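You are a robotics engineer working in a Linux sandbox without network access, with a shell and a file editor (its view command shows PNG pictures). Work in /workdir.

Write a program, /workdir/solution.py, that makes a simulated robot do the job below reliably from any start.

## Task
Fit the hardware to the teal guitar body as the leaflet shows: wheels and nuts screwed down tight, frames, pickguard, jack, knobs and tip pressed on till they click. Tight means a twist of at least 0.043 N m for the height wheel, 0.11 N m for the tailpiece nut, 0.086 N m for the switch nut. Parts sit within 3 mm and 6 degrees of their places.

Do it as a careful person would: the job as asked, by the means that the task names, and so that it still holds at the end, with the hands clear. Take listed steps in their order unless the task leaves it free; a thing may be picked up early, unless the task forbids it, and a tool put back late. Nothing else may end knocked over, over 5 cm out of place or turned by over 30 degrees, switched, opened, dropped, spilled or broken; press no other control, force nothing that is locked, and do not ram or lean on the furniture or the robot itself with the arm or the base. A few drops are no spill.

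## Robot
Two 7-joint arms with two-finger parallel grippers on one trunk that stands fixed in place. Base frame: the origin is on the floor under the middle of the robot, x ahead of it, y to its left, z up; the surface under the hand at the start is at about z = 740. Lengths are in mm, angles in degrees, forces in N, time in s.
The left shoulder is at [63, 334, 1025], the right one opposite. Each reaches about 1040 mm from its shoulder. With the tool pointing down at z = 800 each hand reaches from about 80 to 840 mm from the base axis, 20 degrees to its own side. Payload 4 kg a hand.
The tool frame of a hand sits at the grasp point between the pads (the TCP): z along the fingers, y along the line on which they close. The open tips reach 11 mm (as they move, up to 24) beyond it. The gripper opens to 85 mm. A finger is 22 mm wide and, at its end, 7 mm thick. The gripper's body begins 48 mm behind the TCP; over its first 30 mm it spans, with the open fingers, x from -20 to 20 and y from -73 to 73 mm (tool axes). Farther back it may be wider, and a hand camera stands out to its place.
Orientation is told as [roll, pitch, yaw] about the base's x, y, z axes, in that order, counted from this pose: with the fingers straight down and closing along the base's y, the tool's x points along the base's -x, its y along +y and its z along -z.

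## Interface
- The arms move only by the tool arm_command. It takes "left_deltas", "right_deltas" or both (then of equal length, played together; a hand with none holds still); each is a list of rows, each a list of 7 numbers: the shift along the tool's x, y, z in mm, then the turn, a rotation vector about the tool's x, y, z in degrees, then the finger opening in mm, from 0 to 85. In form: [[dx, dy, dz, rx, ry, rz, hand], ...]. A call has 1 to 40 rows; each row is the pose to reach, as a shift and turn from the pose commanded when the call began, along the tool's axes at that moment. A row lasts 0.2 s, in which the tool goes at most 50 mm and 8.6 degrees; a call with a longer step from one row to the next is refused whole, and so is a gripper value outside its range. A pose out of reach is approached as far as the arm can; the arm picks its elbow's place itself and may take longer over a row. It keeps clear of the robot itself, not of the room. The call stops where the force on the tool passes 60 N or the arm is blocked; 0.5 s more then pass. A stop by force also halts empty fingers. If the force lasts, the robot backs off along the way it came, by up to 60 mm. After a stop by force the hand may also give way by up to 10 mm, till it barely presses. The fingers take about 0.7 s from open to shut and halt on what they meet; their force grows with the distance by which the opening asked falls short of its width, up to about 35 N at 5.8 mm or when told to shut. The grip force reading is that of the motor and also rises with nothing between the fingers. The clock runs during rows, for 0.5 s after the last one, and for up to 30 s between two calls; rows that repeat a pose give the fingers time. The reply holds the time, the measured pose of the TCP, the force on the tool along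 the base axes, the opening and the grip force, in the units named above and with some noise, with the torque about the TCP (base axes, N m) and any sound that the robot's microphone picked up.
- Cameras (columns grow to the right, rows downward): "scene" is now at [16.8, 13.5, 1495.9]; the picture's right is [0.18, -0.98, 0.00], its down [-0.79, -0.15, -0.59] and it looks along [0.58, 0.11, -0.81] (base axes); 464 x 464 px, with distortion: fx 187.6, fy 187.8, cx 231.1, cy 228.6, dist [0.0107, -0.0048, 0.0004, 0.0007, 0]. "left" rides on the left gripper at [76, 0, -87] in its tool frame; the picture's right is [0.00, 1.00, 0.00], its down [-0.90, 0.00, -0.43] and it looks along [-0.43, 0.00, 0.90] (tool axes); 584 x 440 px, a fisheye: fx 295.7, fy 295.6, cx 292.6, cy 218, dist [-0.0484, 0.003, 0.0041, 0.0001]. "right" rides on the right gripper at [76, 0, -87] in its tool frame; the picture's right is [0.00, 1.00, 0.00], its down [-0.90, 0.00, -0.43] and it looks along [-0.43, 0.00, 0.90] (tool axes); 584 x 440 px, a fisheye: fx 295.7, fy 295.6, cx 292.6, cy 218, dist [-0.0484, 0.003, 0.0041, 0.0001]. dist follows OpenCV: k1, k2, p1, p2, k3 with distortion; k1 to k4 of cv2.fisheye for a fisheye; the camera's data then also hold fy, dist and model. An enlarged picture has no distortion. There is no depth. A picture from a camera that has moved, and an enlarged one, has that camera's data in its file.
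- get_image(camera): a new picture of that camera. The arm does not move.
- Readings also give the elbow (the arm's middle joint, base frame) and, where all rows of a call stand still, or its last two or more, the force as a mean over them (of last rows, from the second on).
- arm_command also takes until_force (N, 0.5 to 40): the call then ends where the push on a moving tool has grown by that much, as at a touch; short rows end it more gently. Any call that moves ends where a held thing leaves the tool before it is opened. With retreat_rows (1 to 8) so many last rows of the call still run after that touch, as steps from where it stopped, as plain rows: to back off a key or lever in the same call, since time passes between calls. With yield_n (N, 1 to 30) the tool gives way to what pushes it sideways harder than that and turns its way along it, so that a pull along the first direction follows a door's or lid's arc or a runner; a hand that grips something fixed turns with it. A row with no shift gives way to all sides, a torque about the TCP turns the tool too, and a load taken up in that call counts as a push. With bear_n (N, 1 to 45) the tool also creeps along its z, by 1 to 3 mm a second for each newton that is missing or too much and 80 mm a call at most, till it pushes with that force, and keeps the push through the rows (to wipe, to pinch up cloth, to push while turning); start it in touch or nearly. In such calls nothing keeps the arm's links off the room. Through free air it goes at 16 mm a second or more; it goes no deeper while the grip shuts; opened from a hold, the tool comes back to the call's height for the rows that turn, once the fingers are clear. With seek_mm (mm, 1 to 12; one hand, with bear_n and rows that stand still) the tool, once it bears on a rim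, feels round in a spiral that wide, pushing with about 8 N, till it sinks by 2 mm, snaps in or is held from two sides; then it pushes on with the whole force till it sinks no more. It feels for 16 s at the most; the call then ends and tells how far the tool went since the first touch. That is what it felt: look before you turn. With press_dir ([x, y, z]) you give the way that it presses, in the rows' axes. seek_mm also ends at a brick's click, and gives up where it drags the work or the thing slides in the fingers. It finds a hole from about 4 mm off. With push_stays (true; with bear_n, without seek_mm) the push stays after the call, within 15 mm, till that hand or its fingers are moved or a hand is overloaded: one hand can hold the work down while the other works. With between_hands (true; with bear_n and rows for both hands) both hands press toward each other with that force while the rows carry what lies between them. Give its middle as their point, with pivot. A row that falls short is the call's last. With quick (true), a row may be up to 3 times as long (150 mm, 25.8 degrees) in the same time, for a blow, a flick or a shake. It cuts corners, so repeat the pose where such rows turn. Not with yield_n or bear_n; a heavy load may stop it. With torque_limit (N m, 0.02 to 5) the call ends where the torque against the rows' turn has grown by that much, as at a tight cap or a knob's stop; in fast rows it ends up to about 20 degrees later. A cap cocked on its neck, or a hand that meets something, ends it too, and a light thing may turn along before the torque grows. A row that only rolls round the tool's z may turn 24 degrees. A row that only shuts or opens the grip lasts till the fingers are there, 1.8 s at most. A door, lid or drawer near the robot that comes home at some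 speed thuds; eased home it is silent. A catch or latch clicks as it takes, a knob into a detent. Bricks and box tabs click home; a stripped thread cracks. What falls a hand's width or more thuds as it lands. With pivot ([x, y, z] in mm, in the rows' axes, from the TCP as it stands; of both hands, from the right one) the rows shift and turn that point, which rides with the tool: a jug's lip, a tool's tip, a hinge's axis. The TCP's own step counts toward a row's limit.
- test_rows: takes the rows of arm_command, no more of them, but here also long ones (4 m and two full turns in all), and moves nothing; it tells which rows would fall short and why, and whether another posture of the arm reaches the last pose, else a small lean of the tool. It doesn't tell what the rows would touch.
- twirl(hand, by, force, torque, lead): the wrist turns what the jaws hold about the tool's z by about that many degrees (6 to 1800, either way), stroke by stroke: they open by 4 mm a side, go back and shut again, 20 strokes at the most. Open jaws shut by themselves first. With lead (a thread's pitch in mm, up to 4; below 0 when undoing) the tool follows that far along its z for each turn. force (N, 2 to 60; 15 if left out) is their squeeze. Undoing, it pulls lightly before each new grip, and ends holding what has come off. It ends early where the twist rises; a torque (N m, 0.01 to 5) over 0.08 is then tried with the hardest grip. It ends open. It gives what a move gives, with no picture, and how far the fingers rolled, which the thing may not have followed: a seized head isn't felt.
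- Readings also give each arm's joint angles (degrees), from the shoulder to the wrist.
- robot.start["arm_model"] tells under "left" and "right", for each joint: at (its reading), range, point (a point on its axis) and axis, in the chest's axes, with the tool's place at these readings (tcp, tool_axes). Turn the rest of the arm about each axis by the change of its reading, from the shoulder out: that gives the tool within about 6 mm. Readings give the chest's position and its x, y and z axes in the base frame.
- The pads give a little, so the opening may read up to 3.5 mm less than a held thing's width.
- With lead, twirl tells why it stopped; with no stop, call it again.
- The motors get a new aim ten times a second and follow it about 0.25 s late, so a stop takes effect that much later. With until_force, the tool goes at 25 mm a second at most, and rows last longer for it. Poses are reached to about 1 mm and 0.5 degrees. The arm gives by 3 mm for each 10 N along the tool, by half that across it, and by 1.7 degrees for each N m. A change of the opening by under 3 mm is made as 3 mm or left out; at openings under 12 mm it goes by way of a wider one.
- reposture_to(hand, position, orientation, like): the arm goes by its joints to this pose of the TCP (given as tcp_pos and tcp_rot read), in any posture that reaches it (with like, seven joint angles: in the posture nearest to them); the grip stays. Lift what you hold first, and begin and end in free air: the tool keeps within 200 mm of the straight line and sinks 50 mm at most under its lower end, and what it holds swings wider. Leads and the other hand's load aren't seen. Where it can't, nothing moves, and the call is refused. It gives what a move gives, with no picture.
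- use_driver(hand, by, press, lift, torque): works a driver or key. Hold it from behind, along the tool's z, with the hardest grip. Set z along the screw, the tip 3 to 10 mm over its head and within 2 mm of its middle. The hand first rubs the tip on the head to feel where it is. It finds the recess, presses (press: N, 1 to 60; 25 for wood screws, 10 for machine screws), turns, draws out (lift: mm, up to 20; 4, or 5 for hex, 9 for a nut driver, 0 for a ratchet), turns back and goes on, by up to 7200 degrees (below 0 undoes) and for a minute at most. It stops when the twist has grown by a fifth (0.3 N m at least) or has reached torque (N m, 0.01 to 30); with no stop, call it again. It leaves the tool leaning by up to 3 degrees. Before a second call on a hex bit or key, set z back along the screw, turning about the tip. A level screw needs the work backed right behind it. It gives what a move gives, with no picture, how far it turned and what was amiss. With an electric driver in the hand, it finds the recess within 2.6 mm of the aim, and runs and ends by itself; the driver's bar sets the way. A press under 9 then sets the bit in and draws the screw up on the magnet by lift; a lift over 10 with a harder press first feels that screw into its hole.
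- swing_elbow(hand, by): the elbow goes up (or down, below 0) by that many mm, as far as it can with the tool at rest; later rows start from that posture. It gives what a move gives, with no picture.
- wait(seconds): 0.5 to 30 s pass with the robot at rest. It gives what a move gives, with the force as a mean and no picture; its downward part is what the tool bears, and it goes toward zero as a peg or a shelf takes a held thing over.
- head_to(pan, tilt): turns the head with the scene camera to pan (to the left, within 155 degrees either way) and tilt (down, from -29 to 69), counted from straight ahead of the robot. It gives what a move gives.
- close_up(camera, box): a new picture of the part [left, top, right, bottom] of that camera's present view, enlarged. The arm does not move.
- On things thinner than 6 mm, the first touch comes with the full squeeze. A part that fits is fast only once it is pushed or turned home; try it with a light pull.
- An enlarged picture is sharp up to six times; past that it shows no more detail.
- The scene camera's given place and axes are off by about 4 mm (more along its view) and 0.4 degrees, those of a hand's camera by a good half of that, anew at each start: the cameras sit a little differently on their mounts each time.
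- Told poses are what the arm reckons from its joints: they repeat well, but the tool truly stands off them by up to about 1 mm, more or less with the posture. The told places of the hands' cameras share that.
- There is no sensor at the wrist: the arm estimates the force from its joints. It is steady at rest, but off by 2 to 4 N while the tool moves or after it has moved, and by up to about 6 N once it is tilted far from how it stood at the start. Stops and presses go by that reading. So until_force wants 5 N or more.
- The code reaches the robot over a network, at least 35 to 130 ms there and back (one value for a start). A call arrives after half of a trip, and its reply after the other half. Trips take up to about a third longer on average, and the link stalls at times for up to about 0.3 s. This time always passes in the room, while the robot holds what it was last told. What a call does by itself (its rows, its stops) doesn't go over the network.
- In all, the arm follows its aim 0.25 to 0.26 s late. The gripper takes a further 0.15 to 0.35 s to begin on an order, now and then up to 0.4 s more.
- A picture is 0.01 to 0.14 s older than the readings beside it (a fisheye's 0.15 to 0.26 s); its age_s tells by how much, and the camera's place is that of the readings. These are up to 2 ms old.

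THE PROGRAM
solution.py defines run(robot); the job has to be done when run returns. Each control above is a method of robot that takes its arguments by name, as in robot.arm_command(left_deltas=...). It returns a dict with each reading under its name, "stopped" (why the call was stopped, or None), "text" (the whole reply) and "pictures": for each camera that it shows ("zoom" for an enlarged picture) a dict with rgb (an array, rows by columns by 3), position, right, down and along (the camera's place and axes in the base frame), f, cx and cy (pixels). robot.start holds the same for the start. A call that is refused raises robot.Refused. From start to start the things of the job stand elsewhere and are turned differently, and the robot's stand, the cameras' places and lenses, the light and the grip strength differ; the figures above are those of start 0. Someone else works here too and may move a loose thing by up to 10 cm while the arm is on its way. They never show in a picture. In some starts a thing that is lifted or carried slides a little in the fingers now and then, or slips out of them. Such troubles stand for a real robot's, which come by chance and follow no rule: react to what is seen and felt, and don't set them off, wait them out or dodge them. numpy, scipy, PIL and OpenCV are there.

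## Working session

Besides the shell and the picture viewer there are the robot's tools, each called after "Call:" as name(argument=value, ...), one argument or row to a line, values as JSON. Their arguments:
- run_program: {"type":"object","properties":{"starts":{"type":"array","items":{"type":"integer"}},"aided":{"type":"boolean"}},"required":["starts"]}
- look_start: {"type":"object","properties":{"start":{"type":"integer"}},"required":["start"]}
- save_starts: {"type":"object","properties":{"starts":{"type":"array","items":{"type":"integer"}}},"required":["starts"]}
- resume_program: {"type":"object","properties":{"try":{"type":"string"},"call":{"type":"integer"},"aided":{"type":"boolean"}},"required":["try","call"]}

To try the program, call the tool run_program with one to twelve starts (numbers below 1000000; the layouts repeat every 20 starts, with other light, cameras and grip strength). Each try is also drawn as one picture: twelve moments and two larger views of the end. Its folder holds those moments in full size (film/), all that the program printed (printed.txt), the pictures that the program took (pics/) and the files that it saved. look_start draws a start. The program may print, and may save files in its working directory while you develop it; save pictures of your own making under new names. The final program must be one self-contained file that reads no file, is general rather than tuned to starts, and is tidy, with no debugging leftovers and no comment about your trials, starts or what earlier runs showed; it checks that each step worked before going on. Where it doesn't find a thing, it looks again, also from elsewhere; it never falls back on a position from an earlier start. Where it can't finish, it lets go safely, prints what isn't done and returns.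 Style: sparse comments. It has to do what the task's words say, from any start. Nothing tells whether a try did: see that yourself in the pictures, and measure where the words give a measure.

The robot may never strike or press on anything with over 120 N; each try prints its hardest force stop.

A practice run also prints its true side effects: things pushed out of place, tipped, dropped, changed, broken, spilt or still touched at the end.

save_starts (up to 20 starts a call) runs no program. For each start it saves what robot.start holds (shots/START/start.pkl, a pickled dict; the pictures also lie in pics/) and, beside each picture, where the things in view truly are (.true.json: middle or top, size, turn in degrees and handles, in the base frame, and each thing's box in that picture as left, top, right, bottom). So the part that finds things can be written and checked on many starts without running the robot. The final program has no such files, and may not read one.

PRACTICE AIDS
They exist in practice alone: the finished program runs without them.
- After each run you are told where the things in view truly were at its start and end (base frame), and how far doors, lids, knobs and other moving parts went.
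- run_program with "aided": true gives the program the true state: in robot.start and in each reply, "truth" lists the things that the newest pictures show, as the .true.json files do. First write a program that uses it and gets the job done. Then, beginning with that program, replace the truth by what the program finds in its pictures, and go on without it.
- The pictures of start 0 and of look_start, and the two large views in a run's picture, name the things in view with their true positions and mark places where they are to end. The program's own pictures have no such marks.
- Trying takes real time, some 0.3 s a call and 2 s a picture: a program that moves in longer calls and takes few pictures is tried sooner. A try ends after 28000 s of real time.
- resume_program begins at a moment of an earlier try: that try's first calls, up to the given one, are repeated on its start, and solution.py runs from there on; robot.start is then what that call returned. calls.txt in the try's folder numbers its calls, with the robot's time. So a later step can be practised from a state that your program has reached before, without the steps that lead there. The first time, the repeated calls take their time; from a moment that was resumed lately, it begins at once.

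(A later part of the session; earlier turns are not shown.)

```bash
cd /workdir; wc -l dev/p?.py dev/hook.py dev/rec.py dev/fake.py; cat dev/mk.sh
```

```text
  116 dev/hook.py
   25 dev/rec.py
   52 dev/fake.py
  193 total
#!/bin/sh
# mk.sh [extra python line ...] : dev build
cd /workdir/dev; cat p1_vision.py p2_models.py p3_arm.py p4_bench.py p5_job.py rec.py hook.py > ../solution.py
for l in "$@"; do printf '%s\n' "$l" >> ../solution.py; done
(cd /tmp && python3 /workdir/solution.py)wc: 'dev/p?.py': No such file or directory
```

```bash
cd /workdir/dev; cat p1.py
```

```text
cat: p1.py: No such file or directory
```

```bash
cd /workdir/dev; cat p2.py
```

```text
cat: p2.py: No such file or directory
```

```bash
cd /workdir/dev; wc -l p?_*.py; cat p1_vision.py
```

```text
  358 p1_vision.py
  279 p2_models.py
  182 p3_arm.py
  180 p4_bench.py
  439 p5_job.py
 1438 total
"""Fits the hardware to the teal guitar body, step by step as the leaflet shows."""
import functools
import itertools
import re

import cv2
import numpy as np
from scipy.spatial import ConvexHull
from scipy.spatial.transform import Rotation

# ---------------------------------------------------------------- geometry

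FLIP = np.diag([-1.0, 1.0, -1.0])
UP = np.array([0.0, 0.0, 1.0])


def turn(vector):
    return Rotation.from_rotvec(vector, degrees=True).as_matrix()


def turn_of(matrix):
    return Rotation.from_matrix(matrix[:3, :3]).as_rotvec(degrees=True)


def pose(place=(0, 0, 0), yaw=0.0, axes=None):
    result = np.eye(4)
    result[:3, :3] = turn([0, 0, yaw]) if axes is None else axes
    result[:3, 3] = place
    return result


def inverse(frame):
    return pose(-frame[:3, :3].T @ frame[:3, 3], axes=frame[:3, :3].T)


def carry(frame, points):
    return np.asarray(points, float) @ frame[:3, :3].T + frame[:3, 3]


def raised(frame, by):
    return pose([0, 0, by]) @ frame


def yaw_of(frame):
    return np.degrees(np.arctan2(frame[1, 0] - frame[0, 1], frame[0, 0] + frame[1, 1]))


def tilt_of(frame):
    return np.degrees(np.arccos(np.clip(frame[2, 2], -1, 1)))


def wrap(angle, period=360.0):
    return (angle + period / 2) % period - period / 2


def norm(vectors):
    return np.linalg.norm(vectors, axis=-1)


def unit(vectors):
    return vectors / (norm(vectors)[..., None] + 1e-12)


def heading(angle):
    return np.stack([np.cos(np.radians(angle)), np.sin(np.radians(angle))], -1)


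def at_height(points, z):
    points = np.asarray(points, float)
    return np.concatenate([points, np.full_like(points[..., :1], z)], -1)


def circle(radius, at=(0, 0)):
    return radius * heading(np.arange(0, 360, 7.5)) + at


def oblong(length, width, radius=0.0, at=(0, 0)):
    corners = np.array([[1, 1], [-1, 1], [-1, -1], [1, -1]]) * [length / 2 - radius, width / 2 - radius]
    if not radius:
        return corners + at
    return np.vstack([c + radius * heading(90 * i + np.linspace(1, 89, 8)) for i, c in enumerate(corners)]) + at


def depth_in(outline, point):
    return cv2.pointPolygonTest(np.float32(outline), (float(point[0]), float(point[1])), True)


def hull_of(points):
    return cv2.convexHull(np.float32(points[:, :2]))[:, 0].astype(float)


def grid(xs, ys):
    return np.array([(x, y) for x in xs for y in ys], float)


def spread(outline, gap):
    """Points along an outline and all over its inside."""
    inner = grid(*map(np.arange, outline.min(0), outline.max(0), (gap, gap)))
    sides = [np.linspace(a, b, int(norm(b - a) / gap) + 1, False) for a, b in zip(outline, np.roll(outline, -1, 0))]
    return np.vstack([*sides, inner[[depth_in(outline, point) > 0 for point in inner]]])


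def traced(loop, flat):
    """Points and tangents of a closed line, spread evenly along its flat image."""
    lengths = norm(np.roll(flat, -1, 0) - flat)
    ends = np.cumsum(lengths)
    count = int(np.clip(5 * np.sqrt(ends[-1]), 8, 160))
    along = (np.arange(count) + 0.5) * ends[-1] / count
    i = np.searchsorted(ends, along)
    sides = (np.roll(loop, -1, 0) - loop)[i]
    return loop[i] + sides * (1 - (ends[i] - along) / lengths[i])[:, None], unit(sides)


class Shape:
    """Edges to look for, round solids whose contours are edges too, and the convex blocks that hide edges."""

    def __init__(self):
        self.points, self.tangents = np.zeros((0, 3)), np.zeros((0, 3))
        self.blocks, self.rounds = [], []

    def add(self, points, tangents):
        self.points = np.vstack([self.points, points])
        self.tangents = np.vstack([self.tangents, np.broadcast_to(tangents, np.shape(points))])
        return self

    def line(self, a, b, count):
        return self.add(np.linspace(a, b, count), unit(np.subtract(b, a)))

    def rim(self, outline, z):
        return self.add(*traced(at_height(outline, z), outline))

    def solid(self, corners):
        faces = np.unique(ConvexHull(corners).equations.round(5), axis=0)
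        self.blocks.append((faces[:, :3], -faces[:, 3] - 0.1, corners))
        return self

    def block(self, outline, bottom, top):
        return self.solid(np.vstack([at_height(outline, bottom), at_height(outline, top)]))

    def slab(self, outline, bottom, top):
        return self.block(outline, bottom, top).rim(outline, bottom).rim(outline, top)

    def lathe(self, profile, rims=(), at=(0, 0)):
        """A round solid and its sharp rims, both given as (radius, height) pairs."""
        self.rounds.append(np.vstack([at_height(circle(radius, at), z) for radius, z in profile]))
        for radius, z in rims:
            self.rim(circle(radius, at), z)
        return self.solid(self.rounds[-1][::3])

    def join(self, other, frame):
        axes, place = frame[:3, :3], frame[:3, 3]
        self.blocks += [(planes @ axes.T, limits + planes @ axes.T @ place, carry(frame, corners))
                        for planes, limits, corners in other.blocks]
        self.rounds += [carry(frame, corners) for corners in other.rounds]
        return self.add(carry(frame, other.points), other.tangents @ axes.T)

    def only(self, wanted):
        shape, keep = Shape(), np.array([wanted(point) for point in self.points], bool)
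        shape.blocks, shape.rounds = self.blocks, [corners for corners in self.rounds if wanted(corners.mean(0))]
        return shape.add(self.points[keep], self.tangents[keep])

    def hides(self, points, eye):
        hidden = np.zeros(len(points), bool)
        rays = unit(eye - points)
        for planes, limits, corners in self.blocks:
            middle = corners.mean(0)
            near = np.flatnonzero(norm(np.cross(middle - points, rays)) < norm(corners - middle).max())
            rate = rays[near] @ planes.T
            crossing = (limits - points[near] @ planes.T) / np.where(abs(rate) < 1e-9, 1e-9, rate)
            enter = np.where(rate <= -1e-9, crossing, 0).max(1, initial=0)
            leave = np.where(rate > -1e-9, crossing, np.inf).min(1, initial=np.inf)
            hidden[near] |= (enter < leave) & (enter < norm(eye - points[near]))
        return hidden

    def edges(self, eye):
        lines = [(self.points, self.tangents)]
        for corners in self.rounds:
            sight = corners.mean(0) - eye
            flat = np.float32(unit(corners - eye) @ np.linalg.svd(sight[None])[2][1:].T * norm(sight))
            loop = cv2.convexHull(flat, returnPoints=False)[:, 0]
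            lines.append(traced(corners[loop], flat[loop]))
        points, tangents = map(np.vstack, zip(*lines))
        seen = ~self.hides(points, eye)
        return points[seen], tangents[seen]

    def corners(self):
        return np.vstack([corners for _, _, corners in self.blocks])

    def skin(self):
        tops = [corners[corners[:, 2] == corners[:, 2].max()] for _, _, corners in self.blocks]
        return np.vstack([self.corners(), *(at_height(spread(top[:, :2], 5), top[0, 2]) for top in tops)])


# ---------------------------------------------------------------- pictures

def project(picture, camera, points):
    local = carry(inverse(camera), points)
    if picture.get("model") == "fisheye":
        off = norm(local[..., :2]) + 1e-9
        angle = np.arctan2(off, local[..., 2])
        bent = angle * np.polyval([*picture["dist"][::-1], 1], angle ** 2)
        flat = local[..., :2] * (bent / off)[..., None]
    else:
        flat = local[..., :2] / np.maximum(local[..., 2:], 1e-3)
    return flat * [picture["f"], picture.get("fy", picture["f"])] + [picture["cx"], picture["cy"]]


def told_camera(picture):
    return pose(picture["position"], axes=np.array([picture[k] for k in ("right", "down", "along")]).T)


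def patch(middle, half):
    return at_height(oblong(*np.broadcast_to(half, 2) * 2, 0, middle[:2]), middle[2])


def enlarge(robot, name, lens, camera, points):
    size = np.array(lens["rgb"].shape[1::-1])
    spots = project(lens, camera, points).clip(0, size)
    half = min(max(np.ptp(spots, axis=0).max() / 2, 44), size[1] / 2)
    middle = np.clip((spots.min(0) + spots.max(0)) / 2, half, size - half)
    box = [int(edge) for edge in (*(middle - half), *(middle + half))]
    return robot.close_up(camera=name, box=box)["pictures"]["zoom"]


class Plan:
    """A picture redrawn on a level plane: rows run along x, columns along y."""

    def __init__(self, picture, camera, middle, half, grain, blockers=()):
        self.eye, self.z, self.grain, self.blockers = camera[:3, 3], middle[2], float(grain), list(blockers)
        self.origin = np.subtract(middle[:2], half)
        rows, columns = (np.broadcast_to(half, 2) * 2 / grain).astype(int)
        rgb = picture["rgb"]
        shrink = norm(np.diff(project(picture, camera, [middle, np.add(middle, [0, grain, 0])]), axis=0))[0]
        if shrink > 1.3:
            rgb = cv2.GaussianBlur(rgb, (0, 0), min(0.4 * shrink, 5))
        cells = np.moveaxis(np.mgrid[:rows, :columns], 0, -1)
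        source = project(picture, camera, self.spot(cells)).clip(-9, 9999).astype(np.float32)
        self.rgb = cv2.remap(rgb, source, None, cv2.INTER_LINEAR, borderMode=cv2.BORDER_REPLICATE)
        self.valid = ((source > 2) & (source < np.array(rgb.shape[1::-1]) - 3)).all(-1)
        level = np.log(self.rgb.astype(np.float32) + 14)
        mix = np.float32([[0.33, 0.34, 0.33], [1.2, -1.2, 0], [0, 1.0, -1.0]])
        self.tone = cv2.GaussianBlur(cv2.transform(level, mix), (0, 0), 0.9)
        self.slopes = [cv2.Sobel(self.tone, -1, *order, scale=0.125) for order in ((0, 1), (1, 0))]
        self.maps = {}

    def spot(self, cells, z=None):
        points = at_height(self.origin + np.asarray(cells) * self.grain, self.z)
        return points if z is None else self.eye + (points - self.eye) * (z - self.eye[2]) / (self.z - self.eye[2])

    def cell(self, points):
        rays = points - self.eye
        return (self.eye[:2] + rays[..., :2] * (self.z - self.eye[2]) / rays[..., 2:] - self.origin) / self.grain

    def sample(self, image, cells):
        return cv2.remap(image, np.float32(cells[..., ::-1]), None, cv2.INTER_LINEAR)

    def shows(self, points):
        cells = self.cell(points).round().astype(int)
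        seen = ((cells >= 2) & (cells < np.array(self.valid.shape) - 2)).all(1)
        seen[seen] = self.valid[tuple(cells[seen].T)]
        for shape, frame in self.blockers:
            back = inverse(frame)
            seen &= ~shape.hides(carry(back, points), carry(back, self.eye))
        return seen

    def edges(self, shape, frame):
        points, tangents = shape.edges(carry(inverse(frame), self.eye))
        seen = self.shows(carry(frame, points))
        return points[seen], tangents[seen]

    def normals(self, frame, points, tangents):
        cells = self.cell(carry(frame, points))
        return cells, unit(self.cell(carry(frame, points + 0.1 * tangents)) - cells) @ [[0, -1], [1, 0]]

    def edge_maps(self, stride, pad):
        if (stride, pad) not in self.maps:
            a, b = self.slopes
            aa, ab, bb = (cv2.blur((p * q).sum(-1), (3, 3)) for p, q in ((a, a), (a, b), (b, b)))
            across = [np.sqrt(abs(c * c * aa + 2 * c * s * ab + s * s * bb))
                      for c, s in np.float32(heading(np.arange(8) * 22.5))]
            floor = 1.5 * np.median(across[0][self.valid]) if self.valid.any() else 0
            kernel = np.ones((stride | 1, stride | 1), np.uint8)
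            sharp = [np.maximum(across[k] - 0.7 * across[k - 4] - floor, 0) * self.valid for k in range(8)]
            self.maps[stride, pad] = np.array([np.pad(cv2.dilate(e / (e + 0.025), kernel), pad) for e in sharp])
        return self.maps[stride, pad]

    def scan(self, shape, frames, reach, step):
        """The (score, frame) pairs that match best among the frames, each shifted level by up to reach."""
        stride = max(1, round(step / self.grain))
        count = int(np.ceil(reach / self.grain / stride))
        pad = count * stride
        maps = self.edge_maps(stride, pad)
        totals, heights = np.zeros((len(frames), 2 * count + 1, 2 * count + 1), np.float32), np.full(len(frames), self.z)
        for n, frame in enumerate(frames):
            points, tangents = self.edges(shape, frame)
            if len(points) >= 12:
                cells, normals = self.normals(frame, points, tangents)
                ways = np.round(np.arctan2(normals[:, 1], normals[:, 0]) * 8 / np.pi).astype(int) % 8
                for way, (i, j) in zip(ways.tolist(), cells.round().astype(int).tolist()):
                    totals[n] += maps[way, i:i + 2 * pad + 1:stride, j:j + 2 * pad + 1:stride]
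                totals[n] /= len(points) + 3
                heights[n] = carry(frame, points)[:, 2].mean()
        best, found = totals.max(0), []
        peaks = np.argwhere(best >= cv2.dilate(best, np.ones((7, 7), np.uint8)))
        for i, j in peaks[np.argsort(-best[tuple(peaks.T)])[:3]]:
            n = totals[:, i, j].argmax()
            scale = stride * self.grain * (self.eye[2] - heights[n]) / (self.eye[2] - self.z)
            found.append((float(best[i, j]), pose([(i - count) * scale, (j - count) * scale, 0]) @ frames[n]))
        return found

    def nearest_edges(self, cells, normals, span):
        span = max(span / self.grain, 2.0)
        offsets = np.arange(-np.ceil(span) - 1, np.ceil(span) + 1.1, 0.5)
        across = 0
        for aside in (-1.5, 0, 1.5):
            line = (cells + aside * normals[:, ::-1] * [1, -1])[:, None] + offsets[:, None] * normals[:, None]
            across = across + sum(self.sample(self.slopes[k], line) * normals[:, k, None, None] for k in (0, 1)) / 3
        strength = norm(across)
        before, here, after = strength[:, :-2], strength[:, 1:-1], strength[:, 2:]
        clear = here ** 2 / (here ** 2 + 0.02 ** 2)
        merit = clear * here ** 0.3 * (here > before) * (here >= after) * np.exp(-(offsets[1:-1] / span) ** 2)
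        pick = (np.arange(len(cells)), merit.argmax(1))
        bend = np.minimum(before[pick] - 2 * here[pick] + after[pick], -1e-9)
        found = offsets[1:-1][pick[1]] + np.clip(0.25 * (before[pick] - after[pick]) / bend, -0.5, 0.5)
        return found * self.grain, clear[pick] * (merit[pick] > 0)


def fit(sights, frame, slack, spans=(1.5, 1.0, 0.6, 0.4, 0.3), about=(0, 0, 0), prior=None):
    """Moves the frame till the edges of each (plan, shape) lie on the picture's; gives (frame, support)."""
    pivot, unpivot = pose(about), pose(-np.array(about, float))
    prior = frame if prior is None else prior
    stiffness = np.diag(1 / np.maximum(slack, 1e-4) ** 2)
    edges = [(plan, *plan.edges(shape, frame)) for plan, shape in sights]
    edges = [edge for edge in edges if len(edge[1])]
    if sum(len(edge[1]) for edge in edges) < 10:
        return frame, 0.0
    for span in spans:
        rows, gaps, weights = [], [], []
        for plan, points, tangents in edges:
            cells, normals = plan.normals(frame, points, tangents)
            gap, weight = plan.nearest_edges(cells, normals, span)
            rate = np.stack([((plan.cell(carry(frame, points + 0.1 * axis)) - cells) * normals).sum(1)
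                             for axis in np.eye(3)], 1) * 10 * plan.grain
            rows.append(np.hstack([rate, np.radians(np.cross(points - about, rate))]))
            gaps.append(gap)
            weights.append(weight)
        rows, gaps, weights = np.vstack(rows), np.concatenate(gaps), np.concatenate(weights)
        strayed = unpivot @ inverse(prior) @ frame @ pivot
        strayed = np.r_[strayed[:3, 3], turn_of(strayed)]
        change = np.zeros(6)
        scale = max(0.4 * span, 0.6 * edges[0][0].grain)
        for _ in range(5):
            trust = weights / (1 + ((gaps - rows @ change) / scale) ** 2) ** 2 / 0.4 ** 2
            change = np.linalg.solve(rows.T * trust @ rows + stiffness, rows.T @ (trust * gaps) - stiffness @ strayed)
        frame = frame @ pivot @ pose(change[:3], axes=turn(change[3:])) @ unpivot
    return frame, float(np.mean(weights * (abs(gaps - rows @ change) < 2 * scale)))
```

```bash
cd /workdir/dev; cat p2_models.py
```

```text
# ---------------------------------------------------------------- the kit
# A part's frame sits at the middle of its foot, x along its length. The body's frame sits on its
# top face between the bridge posts, y toward the tail. A hand's frame has z up and the camera behind.

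TABLE = 740.0
BODY_HEIGHT = 47.0
OUTLINE = np.array([
    (-114, 169), (-134, 153), (-143, 139), (-151, 117), (-154, 91), (-154, 53), (-150, 22), (-125, -57),
    (-124, -89), (-127, -155), (-125, -174), (-120, -188), (-112, -198), (-105, -200), (-69, -190),
    (-49, -190), (-42, -196), (-37, -208), (-30, -215), (28, -216), (43, -207), (63, -207), (102, -227),
    (114, -226), (126, -211), (131, -188), (127, -137), (116, -81), (116, -54), (122, -27), (148, 43),
    (152, 74), (148, 113), (137, 139), (126, 153), (106, 168), (75, 181), (52, 185), (20, 187),
    (-54, 185), (-89, 179)], float)
GUARD_OUTLINE = np.array([(59.7, 11.7), (48.4, 25.1), (20.1, 28.1), (-36.2, 21.6), (-57.4, 10.4), (-64.2, -7),
                          (-60, -26.8), (61.7, -26.8)])
POSTS = [(-37, 0), (37, 0)]
STUDS = [(-41, 50), (41, 50)]
SHAFTS = [(-103, 9.5 + 44 * k) for k in range(4)]
CAVITIES = [(0, -50), (0, -136)]
GUARD_PINS = [(-78, -67), (-78, -142)]
JACK_HOLE = (75, 128)
SWITCH = (88, -147)
HOLLOWS = [*(oblong(69, 37, 0, at) for at in CAVITIES), oblong(56, 50, 0, (0, -193)), circle(7, JACK_HOLE)]
MAT = oblong(350, 468, 0, (0, -16))
LEAFLET_BASE = oblong(193, 420, 0, (96.5, 0))
LEAFLET_SLOPE = pose([0, 0, 8], axes=turn([0, -60, 0]))
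GAPE = 12.0  # how much wider than a part the fingers open
STEEPEST = 57  # the most that a hand leans
DETOUR = 16.0  # the cost of having to set a part down and take it anew


def body_shape():
    shape = Shape().rim(circle(7.15, JACK_HOLE), 0)
    for spots, radius, foot, bevel, crown in (
            (POSTS, 6, 0, 1.35, (5.5, 2)), (POSTS, 2, 2, 23.5, (1, 25)),
            (STUDS, 8, 0, 2.35, (7.5, 3)), (STUDS, 4, 3, 17.5, (3, 19)),
            (GUARD_PINS, 6, 0, 5.5, (5.6, 6)), (GUARD_PINS, 2, 6, 10, (1, 11)),
            ([SWITCH], 6, 0, 8.8, (5.1, 10)), ([SWITCH], 2, 10, 23, (1, 24)), (SHAFTS, 3, 0, 13, (2, 14))):
        for at in spots:
            shape.lathe([(radius, foot), (radius, bevel), crown], [crown], at)
    for at in CAVITIES:
        shape.rim(oblong(69.1, 37.1, 0, at), 0)
    for side in (-28, 28):
        shape.line([side, -170, 0], [side, -208, 0], 14)
    return shape.line([-25, -168, 0], [25, -168, 0], 18)


def leaflet_shape():
    sheet = Shape().rim(oblong(297, 420, 0, (148.5, 0)), 0)
    for x in (93.5, 180, 266):
        sheet.line([x, -195, 0], [x, 195, 0], 30)
    for y in (-99, 0, 99):
        sheet.line([10, y, 0], [262, y, 0], 24)
    return Shape().join(sheet, LEAFLET_SLOPE)


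def tailpiece_shape():
    shape = Shape().slab(oblong(103.6, 19.8, 9.9), 0, 4.8).block(oblong(58, 17.5, 2), 4.8, 14.5)
    for x in (-41, 41):
        shape.rim(circle(4.4, (x, 0)), 4.9)
    return shape.rim(oblong(58.6, 17.6, 2), 14)


def bridge_shape():
    shape = Shape().slab(oblong(88, 14.6, 7.3), 0, 9.7)
    for x in (-37, 37):
        shape.rim(circle(2.5, (x, 0)), 9.9)
    for k in range(6):
        saddle = oblong(8.2, 2.4, 0, ((k - 2.5) * 10.3, 0))
        shape.block(saddle, 9.7, 13.5).rim(saddle, 13.5)
    return shape


def pickup_shape():
    shape = Shape().slab(oblong(65.6, 35.4, 3), 0, 1.5)
    for y in (-9, 9):
        coil = oblong(68, 17.6, 8.8, (0, y))
        shape.block(coil, 1.5, 25).rim(coil, 24.9)
        for k in range(6):
            shape.rim(circle(2.2, ((k - 2.5) * 10.2, y)), 25.3)
    return shape


def frame_shape():
    shape = Shape()
    for z in (0.1, 7.6):
        shape.rim(oblong(89, 46.1, 2.8), z).rim(oblong(69.6, 37.3), z)
    for side in (-1, 1):
        shape.block(oblong(85, 4.2, 0, (0, side * 20.8)), 0, 7.6).block(oblong(9.6, 42, 0, (side * 39.6, 0)), 0, 7.6)
    return shape


def holed(outline, thickness, radius, holes):
    shape = Shape().slab(outline, 0, thickness)
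    for x in holes:
        shape.rim(circle(radius, (x, 0)), thickness)
    return shape


def washer(radius, bore, foot, top, bevel):
    crown = (radius - bevel, top)
    return [(radius, foot + bevel / 2), (radius, top - bevel), crown], [crown, (bore, top)]


def cap(radius, bore, shoulder, crown, rims):
    profile = [(radius - 0.5, 0), (radius, 0.5), (radius, shoulder), crown]
    return Shape().lathe(profile, [(bore, 0), profile[0], *rims])


def jack_shape():
    shape = Shape().lathe([(6.8, 0), (6.8, 11)], [(6.8, 0)])
    shape.lathe([(12.3, 11), (12.3, 12.4), (11.7, 13)], [(12.3, 11), (11.7, 13)])
    return shape.lathe(*washer(8, 3.7, 13, 21.9, 0.6)).rim(circle(3.1), 21.9)


def tip_depth(opening):
    return 24.1 - 57 * (1 - np.sqrt(1 - ((opening - 12) / 114) ** 2))


def gripper_shape(opening):
    shape, tip = Shape(), -tip_depth(opening)
    for side in (-1, 1):
        pad, seam, back = (side * (opening / 2 + out) for out in (0, 1.55, 6.6))
        shape.line([-11, seam, tip + 3.3], [-11, back - side, tip + 3.3], 16)
        shape.line([-11, seam, tip + 37.2], [-11, back - side, tip + 37.2], 8)
        shape.line([-11, back, tip + 5], [-11, back, tip + 35], 16)
        shape.line([-11, seam, tip + 5], [-11, seam, tip + 35], 16)
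        shape.line([10.9, pad, tip + 5], [10.9, pad, tip + 25], 12)
        shape.line([-7, pad, tip], [7, pad, tip], 10)
        shape.block(oblong(22, 7, 0, (0, pad + side * 3.5)), tip, tip + 38)
        shape.block(oblong(16, 15, 0, (0, pad + side * 7.5)), tip + 6, tip + 38)
        shape.block(oblong(40, 30, 0, (0, pad + side * 15)), tip + 36, 50)
    return shape.block(oblong(36, 140), 52, 80)


def hand_boxes(shut, wide):
    """The room that a hand needs as it shuts: spans along x and |y|, and the lowest z."""
    tip, inner, outer = -tip_depth(shut), shut / 2, wide / 2
    return [(-11, 11, inner, outer + 7, tip), (-8, 8, inner, outer + 15, tip + 6), (-20, 20, 0, outer + 32, tip + 36),
            (-20, 20, 0, 73, 40), (-48, 48, 0, 48, 70), (-105, 0, 0, 28, 60)]


def clearance(frame, boxes, points):
    x, y, z = carry(inverse(frame), points).T
    return min(np.max([x0 - x, x - x1, y0 - abs(y), abs(y) - y1, z0 - z], 0).min(initial=99)
               for x0, x1, y0, y1, z0 in boxes)


def lowest(frame, boxes):
    return carry(frame, [(x, y, z0) for x0, x1, _, y1, z0 in boxes for x in (x0, x1) for y in (-y1, y1)])[:, 2].min()


class Kind:
    def __init__(self, name, shape, width, height, grip, period=0, holds=(), ledge=1.0, stand=0.0, tilts=(),
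                 thumbs=0, tint=None, match=0.55):
        self.name, self.shape, self.width, self.height = name, shape, width, height
        self.grip = grip  # height of the fingertips over its foot
        self.period = period  # the turn after which it looks the same, 0 if round
        self.holds = holds or [(0, 0, width)]  # place along it, turn of the hand, width
        self.ledge = ledge  # the fingertips' corners stay this far over the ground
        self.stand = stand  # height of the stand that it comes on
        self.tilts = (0, *tilts)  # turns about its x at which it comes to rest
        self.thumbs = thumbs  # the opening of the fingers that press it
        self.tint = tint or (lambda light, red, yellow: True)
        self.match = match  # the least score of its edges in a close look
        self.skin = shape.skin()
        self.radius = norm(self.skin[:, :2]).max()
        self.hull = hull_of(self.skin)
        self.outline = shape.only(lambda point: not period or depth_in(self.hull, point) < 2)
        self.rests = [pose(stand * UP)] * bool(stand) + [self.rest(tilt) for tilt in self.tilts]

    def rest(self, tilt):
        """Its frame when it lies on the ground at a tilt, its middle over the origin."""
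        frame = pose(axes=turn([tilt, 0, 0])) @ pose(-UP * self.height / 2)
        return raised(frame, -carry(frame, self.skin)[:, 2].min())

    def yaws(self, rest, step):
        return np.arange(0, 360 if abs(rest[2, 2]) < 0.9 else self.period or 1, step)

    @functools.cache
    def grasps(self, stand):
        """Ways to hold it when it stands upright, as (cost, hand frame, width), the cheapest first."""
        found = []
        for along, yaw, width in self.holds:
            for spin, pitch, roll in itertools.product(range(0, 360, 180 if self.period else 15), range(-39, 40, 3),
                                                       range(-9, 10, 3) if self.period else [0]):
                droop = np.sin(np.radians([abs(pitch), abs(roll)])) @ [11, width / 2 + 7]
                tips = pose([along, 0, max(self.grip, self.ledge - stand + droop)], yaw + spin)
                hand = tips @ pose(axes=turn([roll, 0, 0]) @ turn([0, pitch, 0])) @ pose(UP * tip_depth(width))
                found.append((abs(pitch) + abs(roll) * (3 if stand else 25) + yaw / 15, hand, width))
        return sorted(found, key=lambda grasp: grasp[0])

    @functools.cache
    def rescues(self, tilt):
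        """Ways to hold it when it lies toppled; the cheap ones can set it down at a lesser tilt."""
        width, goal = 2 * self.skin[:, 0].max(), min(other for other in self.tilts if other >= tilt - 90)
        waist = self.skin[self.skin[:, 0] > width / 2 - 1]
        waist = np.linspace(waist[:, None], waist, 5).reshape(-1, 3)
        shifts, found = np.insert(grid(range(-12, 13), np.arange(-12, 16, 0.5)), 1, 0, 1), []
        for spin, pitch, end in itertools.product((-90, 90), range(-STEEPEST, STEEPEST + 1, 3), (goal, tilt)):
            tips = pose(UP * self.height / 2, axes=turn([pitch - tilt, 0, 0]) @ turn([0, 0, spin]))
            hand, lean = tips @ pose(UP * tip_depth(width)), max(abs(pitch), abs(pitch - tilt + end))
            x, _, z = (carry(inverse(tips), waist) - shifts[:, None]).T
            cover = np.minimum(11 - abs(x), z).clip(0, 3).mean(0) / 3
            for rest, least in ((self.rest(tilt), 0.8), (self.rest(end), -1)):
                cover *= lowest(rest @ hand, hand_boxes(width, width)) + shifts @ (rest @ hand)[2, :3] > least
            best = np.argmax(cover - norm(shifts) / 100)
            if lean <= STEEPEST and cover[best] > 0.15:
                cost = DETOUR + lean if end == tilt else lean / 30 + 5 * (1 - cover[best])
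                found.append((cost, hand @ pose(shifts[best]), width))
        return sorted(found, key=lambda grasp: grasp[0])


class Site:
    """Where a part goes. Its foot passes the height entry, slides on to caught and ends at seat."""

    def __init__(self, kind, at, entry, caught, seat, yaw=0, clicks=False, pitch=0.0, twist=0.0, squeeze=0.0):
        self.kind, self.at, self.yaw = kind, at, yaw
        self.entry, self.caught, self.seat = entry, caught, seat
        self.clicks, self.pitch, self.twist, self.squeeze = clicks, pitch, twist, squeeze

    def frame(self, height):
        return pose([*self.at, height], self.yaw)


BODY_SKIN = np.vstack([at_height(spread(OUTLINE, 8), 0), body_shape().skin()])
LEAFLET_SKIN = np.array([(x, y, min(10 + 1.74 * x, 268)) for x, y in spread(LEAFLET_BASE, 12)])


def chrome(light, red, yellow):
    return yellow < 0.55


def gold(light, red, yellow):
    return yellow > 0.55


def amber(light, red, yellow):
    return red > 0.52 and yellow > 0.6


TAILPIECE = Kind("tailpiece", tailpiece_shape(), 20, 16, 1.5, period=180, match=0.45)
BRIDGE = Kind("bridge", bridge_shape(), 15, 14, 2, period=180, match=0.47)
PICKUP = Kind("pickup", pickup_shape(), 36, 25.5, 15, period=180, holds=[(0, 0, 36), (0, 90, 68)], tilts=(90, 180))
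FRAME = Kind("pickup frame", frame_shape(), 46, 8, 2, period=180, holds=[(0, 0, 46), (-39.7, 90, 10), (39.7, 90, 10)],
             thumbs=39, match=0.5)
PLATE = Kind("control plate", holed(oblong(166.4, 32.3, 16.15), 2.2, 3.3, (-66, -22, 22, 66)), 32, 2, -2, period=180,
             ledge=0.2, stand=12)
GUARD = Kind("pickguard", holed(GUARD_OUTLINE, 2.8, 2.3, (-37.5, 37.5)), 54, 3, -3, period=360, holds=[(10, 0, 55)],
             ledge=0.4, stand=12, thumbs=12)
RING = Kind("switch ring", holed(circle(16.85), 2, 6.45, [0]), 33, 2, -2, ledge=0.2, stand=12)
WHEEL = Kind("height wheel", Shape().lathe(*washer(8.75, 2.3, 0, 7.9, 0.35)), 17, 8, 1.5, match=0.58)
NUT = Kind("tailpiece nut", cap(8.85, 4.3, 10.6, (7.1, 13.2), [(8.85, 10.6), (7.1, 13.2)]), 18, 14, 3,
           tilts=(90, 180), tint=chrome, match=0.48)
KNOB = Kind("knob", cap(9.4, 3.3, 15.8, (7.1, 18.3), []), 19, 19, 4, tilts=(90, 180), tint=gold)
SWITCH_NUT = Kind("switch nut", Shape().lathe(*washer(9.75, 6.2, 0, 7.9, 0.35)), 19, 8, 1.5, tint=chrome, match=0.5)
TIP = Kind("switch tip", cap(5.5, 2.3, 14.5, (4.05, 17.3), [(4.05, 17.3)]), 11, 18, 5, tilts=(90, 180), tint=amber,
           match=0.5)
JACK = Kind("jack", jack_shape(), 16, 22, 15, ledge=13.3, tilts=(63.5, 116, 180), tint=chrome, match=0.5)

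STEPS = [
    Site(TAILPIECE, (0, 50), 19, 3, 3),
    *(Site(WHEEL, at, 25, 4.2, 2, pitch=0.7, twist=0.043, squeeze=4) for at in POSTS),
    Site(BRIDGE, (0, 0), 25, 10, 10),
    *(Site(NUT, at, 19, 16.5, 8.5, pitch=1.25, twist=0.11, squeeze=8) for at in STUDS),
    Site(PICKUP, CAVITIES[0], 0, -12, -12),
    Site(PICKUP, CAVITIES[1], 0, -12, -12),
    Site(GUARD, np.mean(GUARD_PINS, 0), 11, 7.5, 6, yaw=90, clicks=True),
    *(Site(FRAME, at, 13.5, 1.6, 0, clicks=True) for at in CAVITIES),
    Site(JACK, JACK_HOLE, 0, -5, -11, clicks=True),
    Site(PLATE, np.mean(SHAFTS, 0), 15, 3, 0, yaw=90),
    *(Site(KNOB, at, 15, 4.2, 3, clicks=True) for at in SHAFTS),
    Site(RING, SWITCH, 24, 3, 0),
    Site(SWITCH_NUT, SWITCH, 24, 7.8, 2, pitch=1.0, twist=0.086, squeeze=8),
    Site(TIP, SWITCH, 24, 19.6, 15.5, clicks=True),
]
KINDS = list(dict.fromkeys(site.kind for site in STEPS))
```

```bash
cd /workdir/dev; cat p3_arm.py
```

```text
# ---------------------------------------------------------------- the arms

class Setback(Exception):
    """A step did not go as planned."""


def attitude(yaw, lean=(0, 0)):
    """A hand's axes, its fingers leaning from the vertical toward the level vector lean (degrees)."""
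    return turn([lean[1], -lean[0], 0]) @ turn([0, 0, yaw])


def lean_of(frame):
    vector = turn_of(frame[:3, :3] @ turn([0, 0, -yaw_of(frame)]))
    return np.array([-vector[1], vector[0]])


def between(start, goal, step=40.0, angle=7.0):
    shift, spin = goal[:3, 3] - start[:3, 3], turn_of(inverse(start) @ goal)
    count = int(max(norm(shift) / step, norm(spin) / angle)) + 1
    return [pose(start[:3, 3] + shift * k / count, axes=start[:3, :3] @ turn(spin * k / count))
            for k in range(1, count + 1)]


def around(points, place, radius):
    return points[norm(points[:, :2] - place[:2]) < radius]


class Arm:
    UPPER_ARM, FOREARM, WRIST = 421.0, 314.0, 310.0

    def __init__(self, robot, side, heard):
        self.robot, self.side, self.sign = robot, side, 1 if side == "left" else -1
        joints = robot.start["arm_model"][side]["point"]
        self.shoulder = np.add(robot.start["chest position"], [*joints[0][:2], joints[1][2]])
        self.home = pose(self.shoulder + [200, self.sign * 350, 0], self.sign * -30)
        self.opening, self.heard, self.settled = 85.0, heard, True
        self.load, self.span = None, 0.0  # the held part, placed in the hand's frame, and its width
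        self.lost = None
        self.note(robot.start)
        self.track()
        self.lens = robot.start["pictures"][side]
        self.mount = inverse(self.frame) @ told_camera(self.lens)

    def note(self, reply):
        read = {key[len(self.side) + 1:]: value for key, value in reply.items() if key.startswith(self.side + "_")}
        self.frame = pose(read["tcp_pos"], axes=Rotation.from_euler("xyz", read["tcp_rot"], degrees=True).as_matrix())
        self.width, self.roll = read["gripper_width"], read["joint angles"][6]
        self.force, self.moment = np.array(read["wrist_force"]), np.array(read["moment"])
        for line in reply["text"].splitlines():
            if line.startswith("heard"):
                self.heard += re.findall("snap|click|pop|crack|thud", line)
        return reply

    def track(self, goal=None):
        """Estimates the commanded pose, from which rows count and about which the hand scatters."""
        if goal is not None and goal is self.aim:
            return
        miss = None if goal is None else inverse(goal) @ self.frame
        if miss is None or norm(miss[:3, 3]) > 3 or norm(turn_of(miss)) > 1.2:
            self.aim, self.doubt = self.frame, np.ones(2)
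        else:
            self.doubt += [self.doubt[1] * (norm(goal[:3, 3] - self.aim[:3, 3]) / 115) ** 2 + 0.02, 0.02]
            self.doubt /= self.doubt + 1
            self.aim = goal @ pose(self.doubt[0] * miss[:3, 3], axes=turn(self.doubt[1] * turn_of(miss)))

    def send(self, frames, opening=None, touching=False, **options):
        openings = np.broadcast_to(self.opening if opening is None else np.clip(opening, 0, 85), len(frames))
        steps = [inverse(self.aim) @ frame for frame in frames]
        rows = np.array([[*FLIP @ step[:3, 3], *FLIP @ turn_of(step), gap] for step, gap in zip(steps, openings)])
        reply = self.note(self.robot.arm_command(**{self.side + "_deltas": rows.tolist()}, **options))
        self.opening, self.settled = openings[-1], False
        if touching or norm(self.force) > 6:
            self.aim = frames[-1]
        self.track(None if reply["stopped"] else frames[-1])
        if self.load and self.width < self.span - 4:
            self.lost, self.load = Part(self.load.kind, self.frame @ self.load.frame), None
            raise Setback(f"the {self.lost.kind.name} slipped from the fingers")
        return reply["stopped"]

    def follow(self, frames, opening=None):
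        while frames:
            turned = np.cumsum([norm(turn_of(inverse(a) @ b)) for a, b in zip([self.aim] + frames, frames)])
            count = min(37, np.searchsorted(turned, 160))
            stopped = self.send(between(self.aim, frames[0], 48, 8.4)[:-1] + frames[:count], opening)
            if stopped or norm(self.frame[:3, 3] - frames[count - 1][:3, 3]) > 12:
                raise Setback(f"the {self.side} arm fell short: {stopped or 'out of reach'}")
            frames = frames[count:]

    def move(self, goal, opening=None, step=40.0):
        self.follow(between(self.aim, goal, step) + [goal], opening)

    def feel(self, goal, force, step):
        """Moves toward the goal till it touches something; tells whether it did."""
        frames = between(self.aim, goal, step)
        return any(self.send(frames[n:n + 40], until_force=force) for n in range(0, len(frames), 40))

    def fingers(self, opening):
        self.send([self.aim] * 2, opening)

    def settle(self):
        if not self.settled:
            self.note(self.robot.wait(seconds=0.5))
            self.settled = True

    def twist(self, place):
        """The torque about the upright through a place; its error holds still only while the arm does."""
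        return (self.moment + np.cross(self.frame[:3, 3] - place, self.force) / 1000)[2]

    def boxes(self, opening):
        boxes = hand_boxes(0, max(opening, self.width))
        if self.load:
            skin = self.load.skin()
            boxes.append((skin[:, 0].min(), skin[:, 0].max(), 0, abs(skin[:, 1]).max(), skin[:, 2].min()))
        return boxes

    def polar(self, frame):
        """Bearing and distance from the shoulder, height, the wrist's roll (0 to 360) and the lean."""
        out = frame[:2, 3] - self.shoulder[:2]
        bearing = np.degrees(np.arctan2(out[1], out[0]))
        return np.array([bearing, norm(out), frame[2, 3], (yaw_of(frame) - bearing) % 360, *lean_of(frame)])

    def outward(self, place):
        return unit(np.asarray(place[:2]) - self.shoulder[:2])

    def strain(self, frame):
        return abs(self.polar(frame)[3] - 180)

    def effort(self, frame):
        return (self.strain(frame) / 100) ** 3 + abs(self.polar(frame)[3] - self.polar(self.aim)[3]) / 120

    def stretch(self, frame):
        return norm(carry(frame, [0, 0, self.WRIST]) - self.shoulder)

    def reaches(self, frame):
        wrist = carry(frame, [0, 0, self.WRIST]) - self.shoulder
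        stretch = norm(wrist)
        if not 265 < stretch < 722 or self.strain(frame) > 150:
            return False
        slope = np.arcsin(wrist[2] / stretch) - np.arccos(
            (stretch ** 2 + self.FOREARM ** 2 - self.UPPER_ARM ** 2) / (2 * stretch * self.FOREARM))
        along, across = (np.r_[np.cos(angle) * unit(wrist[:2]), np.sin(angle)] @ frame[:3, 2]
                         for angle in (slope, slope + np.pi / 2))
        return along < 0.4 and across > 0.36  # the wrist bends neither to its stop nor through straight

    def route(self, start, goal, step):
        """An arc round the shoulder, on which the wrist does not roll through its stop."""
        first, last = self.polar(start), self.polar(goal)
        by_joint = 180 - self.sign * self.roll
        if self.strain(start) > 150:
            first[3] = by_joint + wrap(first[3] - by_joint)
        change = last - first
        length = norm([np.radians(change[0]) * max(first[1], last[1]), change[1], change[2]])
        count = int(max(length / step, np.hypot(change[0] + change[3], norm(change[4:])) / 7.8)) + 1
        return [pose([*(self.shoulder[:2] + distance * heading(bearing)), z], axes=attitude(bearing + roll, lean))
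                for bearing, distance, z, roll, *lean in np.linspace(first, last, count + 1)[1:]]

    def picture(self, points=None):
        self.settle()
        if points is None:
            return self.robot.get_image(camera=self.side)["pictures"][self.side]
        return enlarge(self.robot, self.side, self.lens, self.frame @ self.mount, points)

    def look(self, middle, half, grain, zoom=True, blockers=()):
        picture = self.picture(patch(middle, half) if zoom else None)
        return Plan(picture, self.frame @ self.mount, middle, half, grain,
                    [(gripper_shape(self.width), self.frame), *blockers])

    def calibrate(self):
        """Finds how the camera sits on the hand from where it sees the open fingers."""
        fingers, sights = gripper_shape(85.3), []
        for y in (-52, 52):
            middle = np.array([10.0, y, -10])
            picture = self.picture(carry(self.frame, patch(middle, (30, 26))))
            sights.append((Plan(picture, self.mount, middle, 36, 0.12), fingers))
        guesses = [plan.scan(fingers, [pose([0, 0, z]) for z in (-4, 0, 4)], 12, 0.5)[0][1] for plan, _ in sights]
        found, support = max((fit(sights, guess, [5, 5, 5, 0.15, 0.15, 0.15], (2.5, 1.5, 1, 0.6, 0.4, 0.3, 0.3),
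                                  prior=pose()) for guess in guesses + [pose()]), key=lambda result: result[1])
        if support > 0.6:
            self.mount = inverse(found) @ self.mount
        return support > 0.6
```

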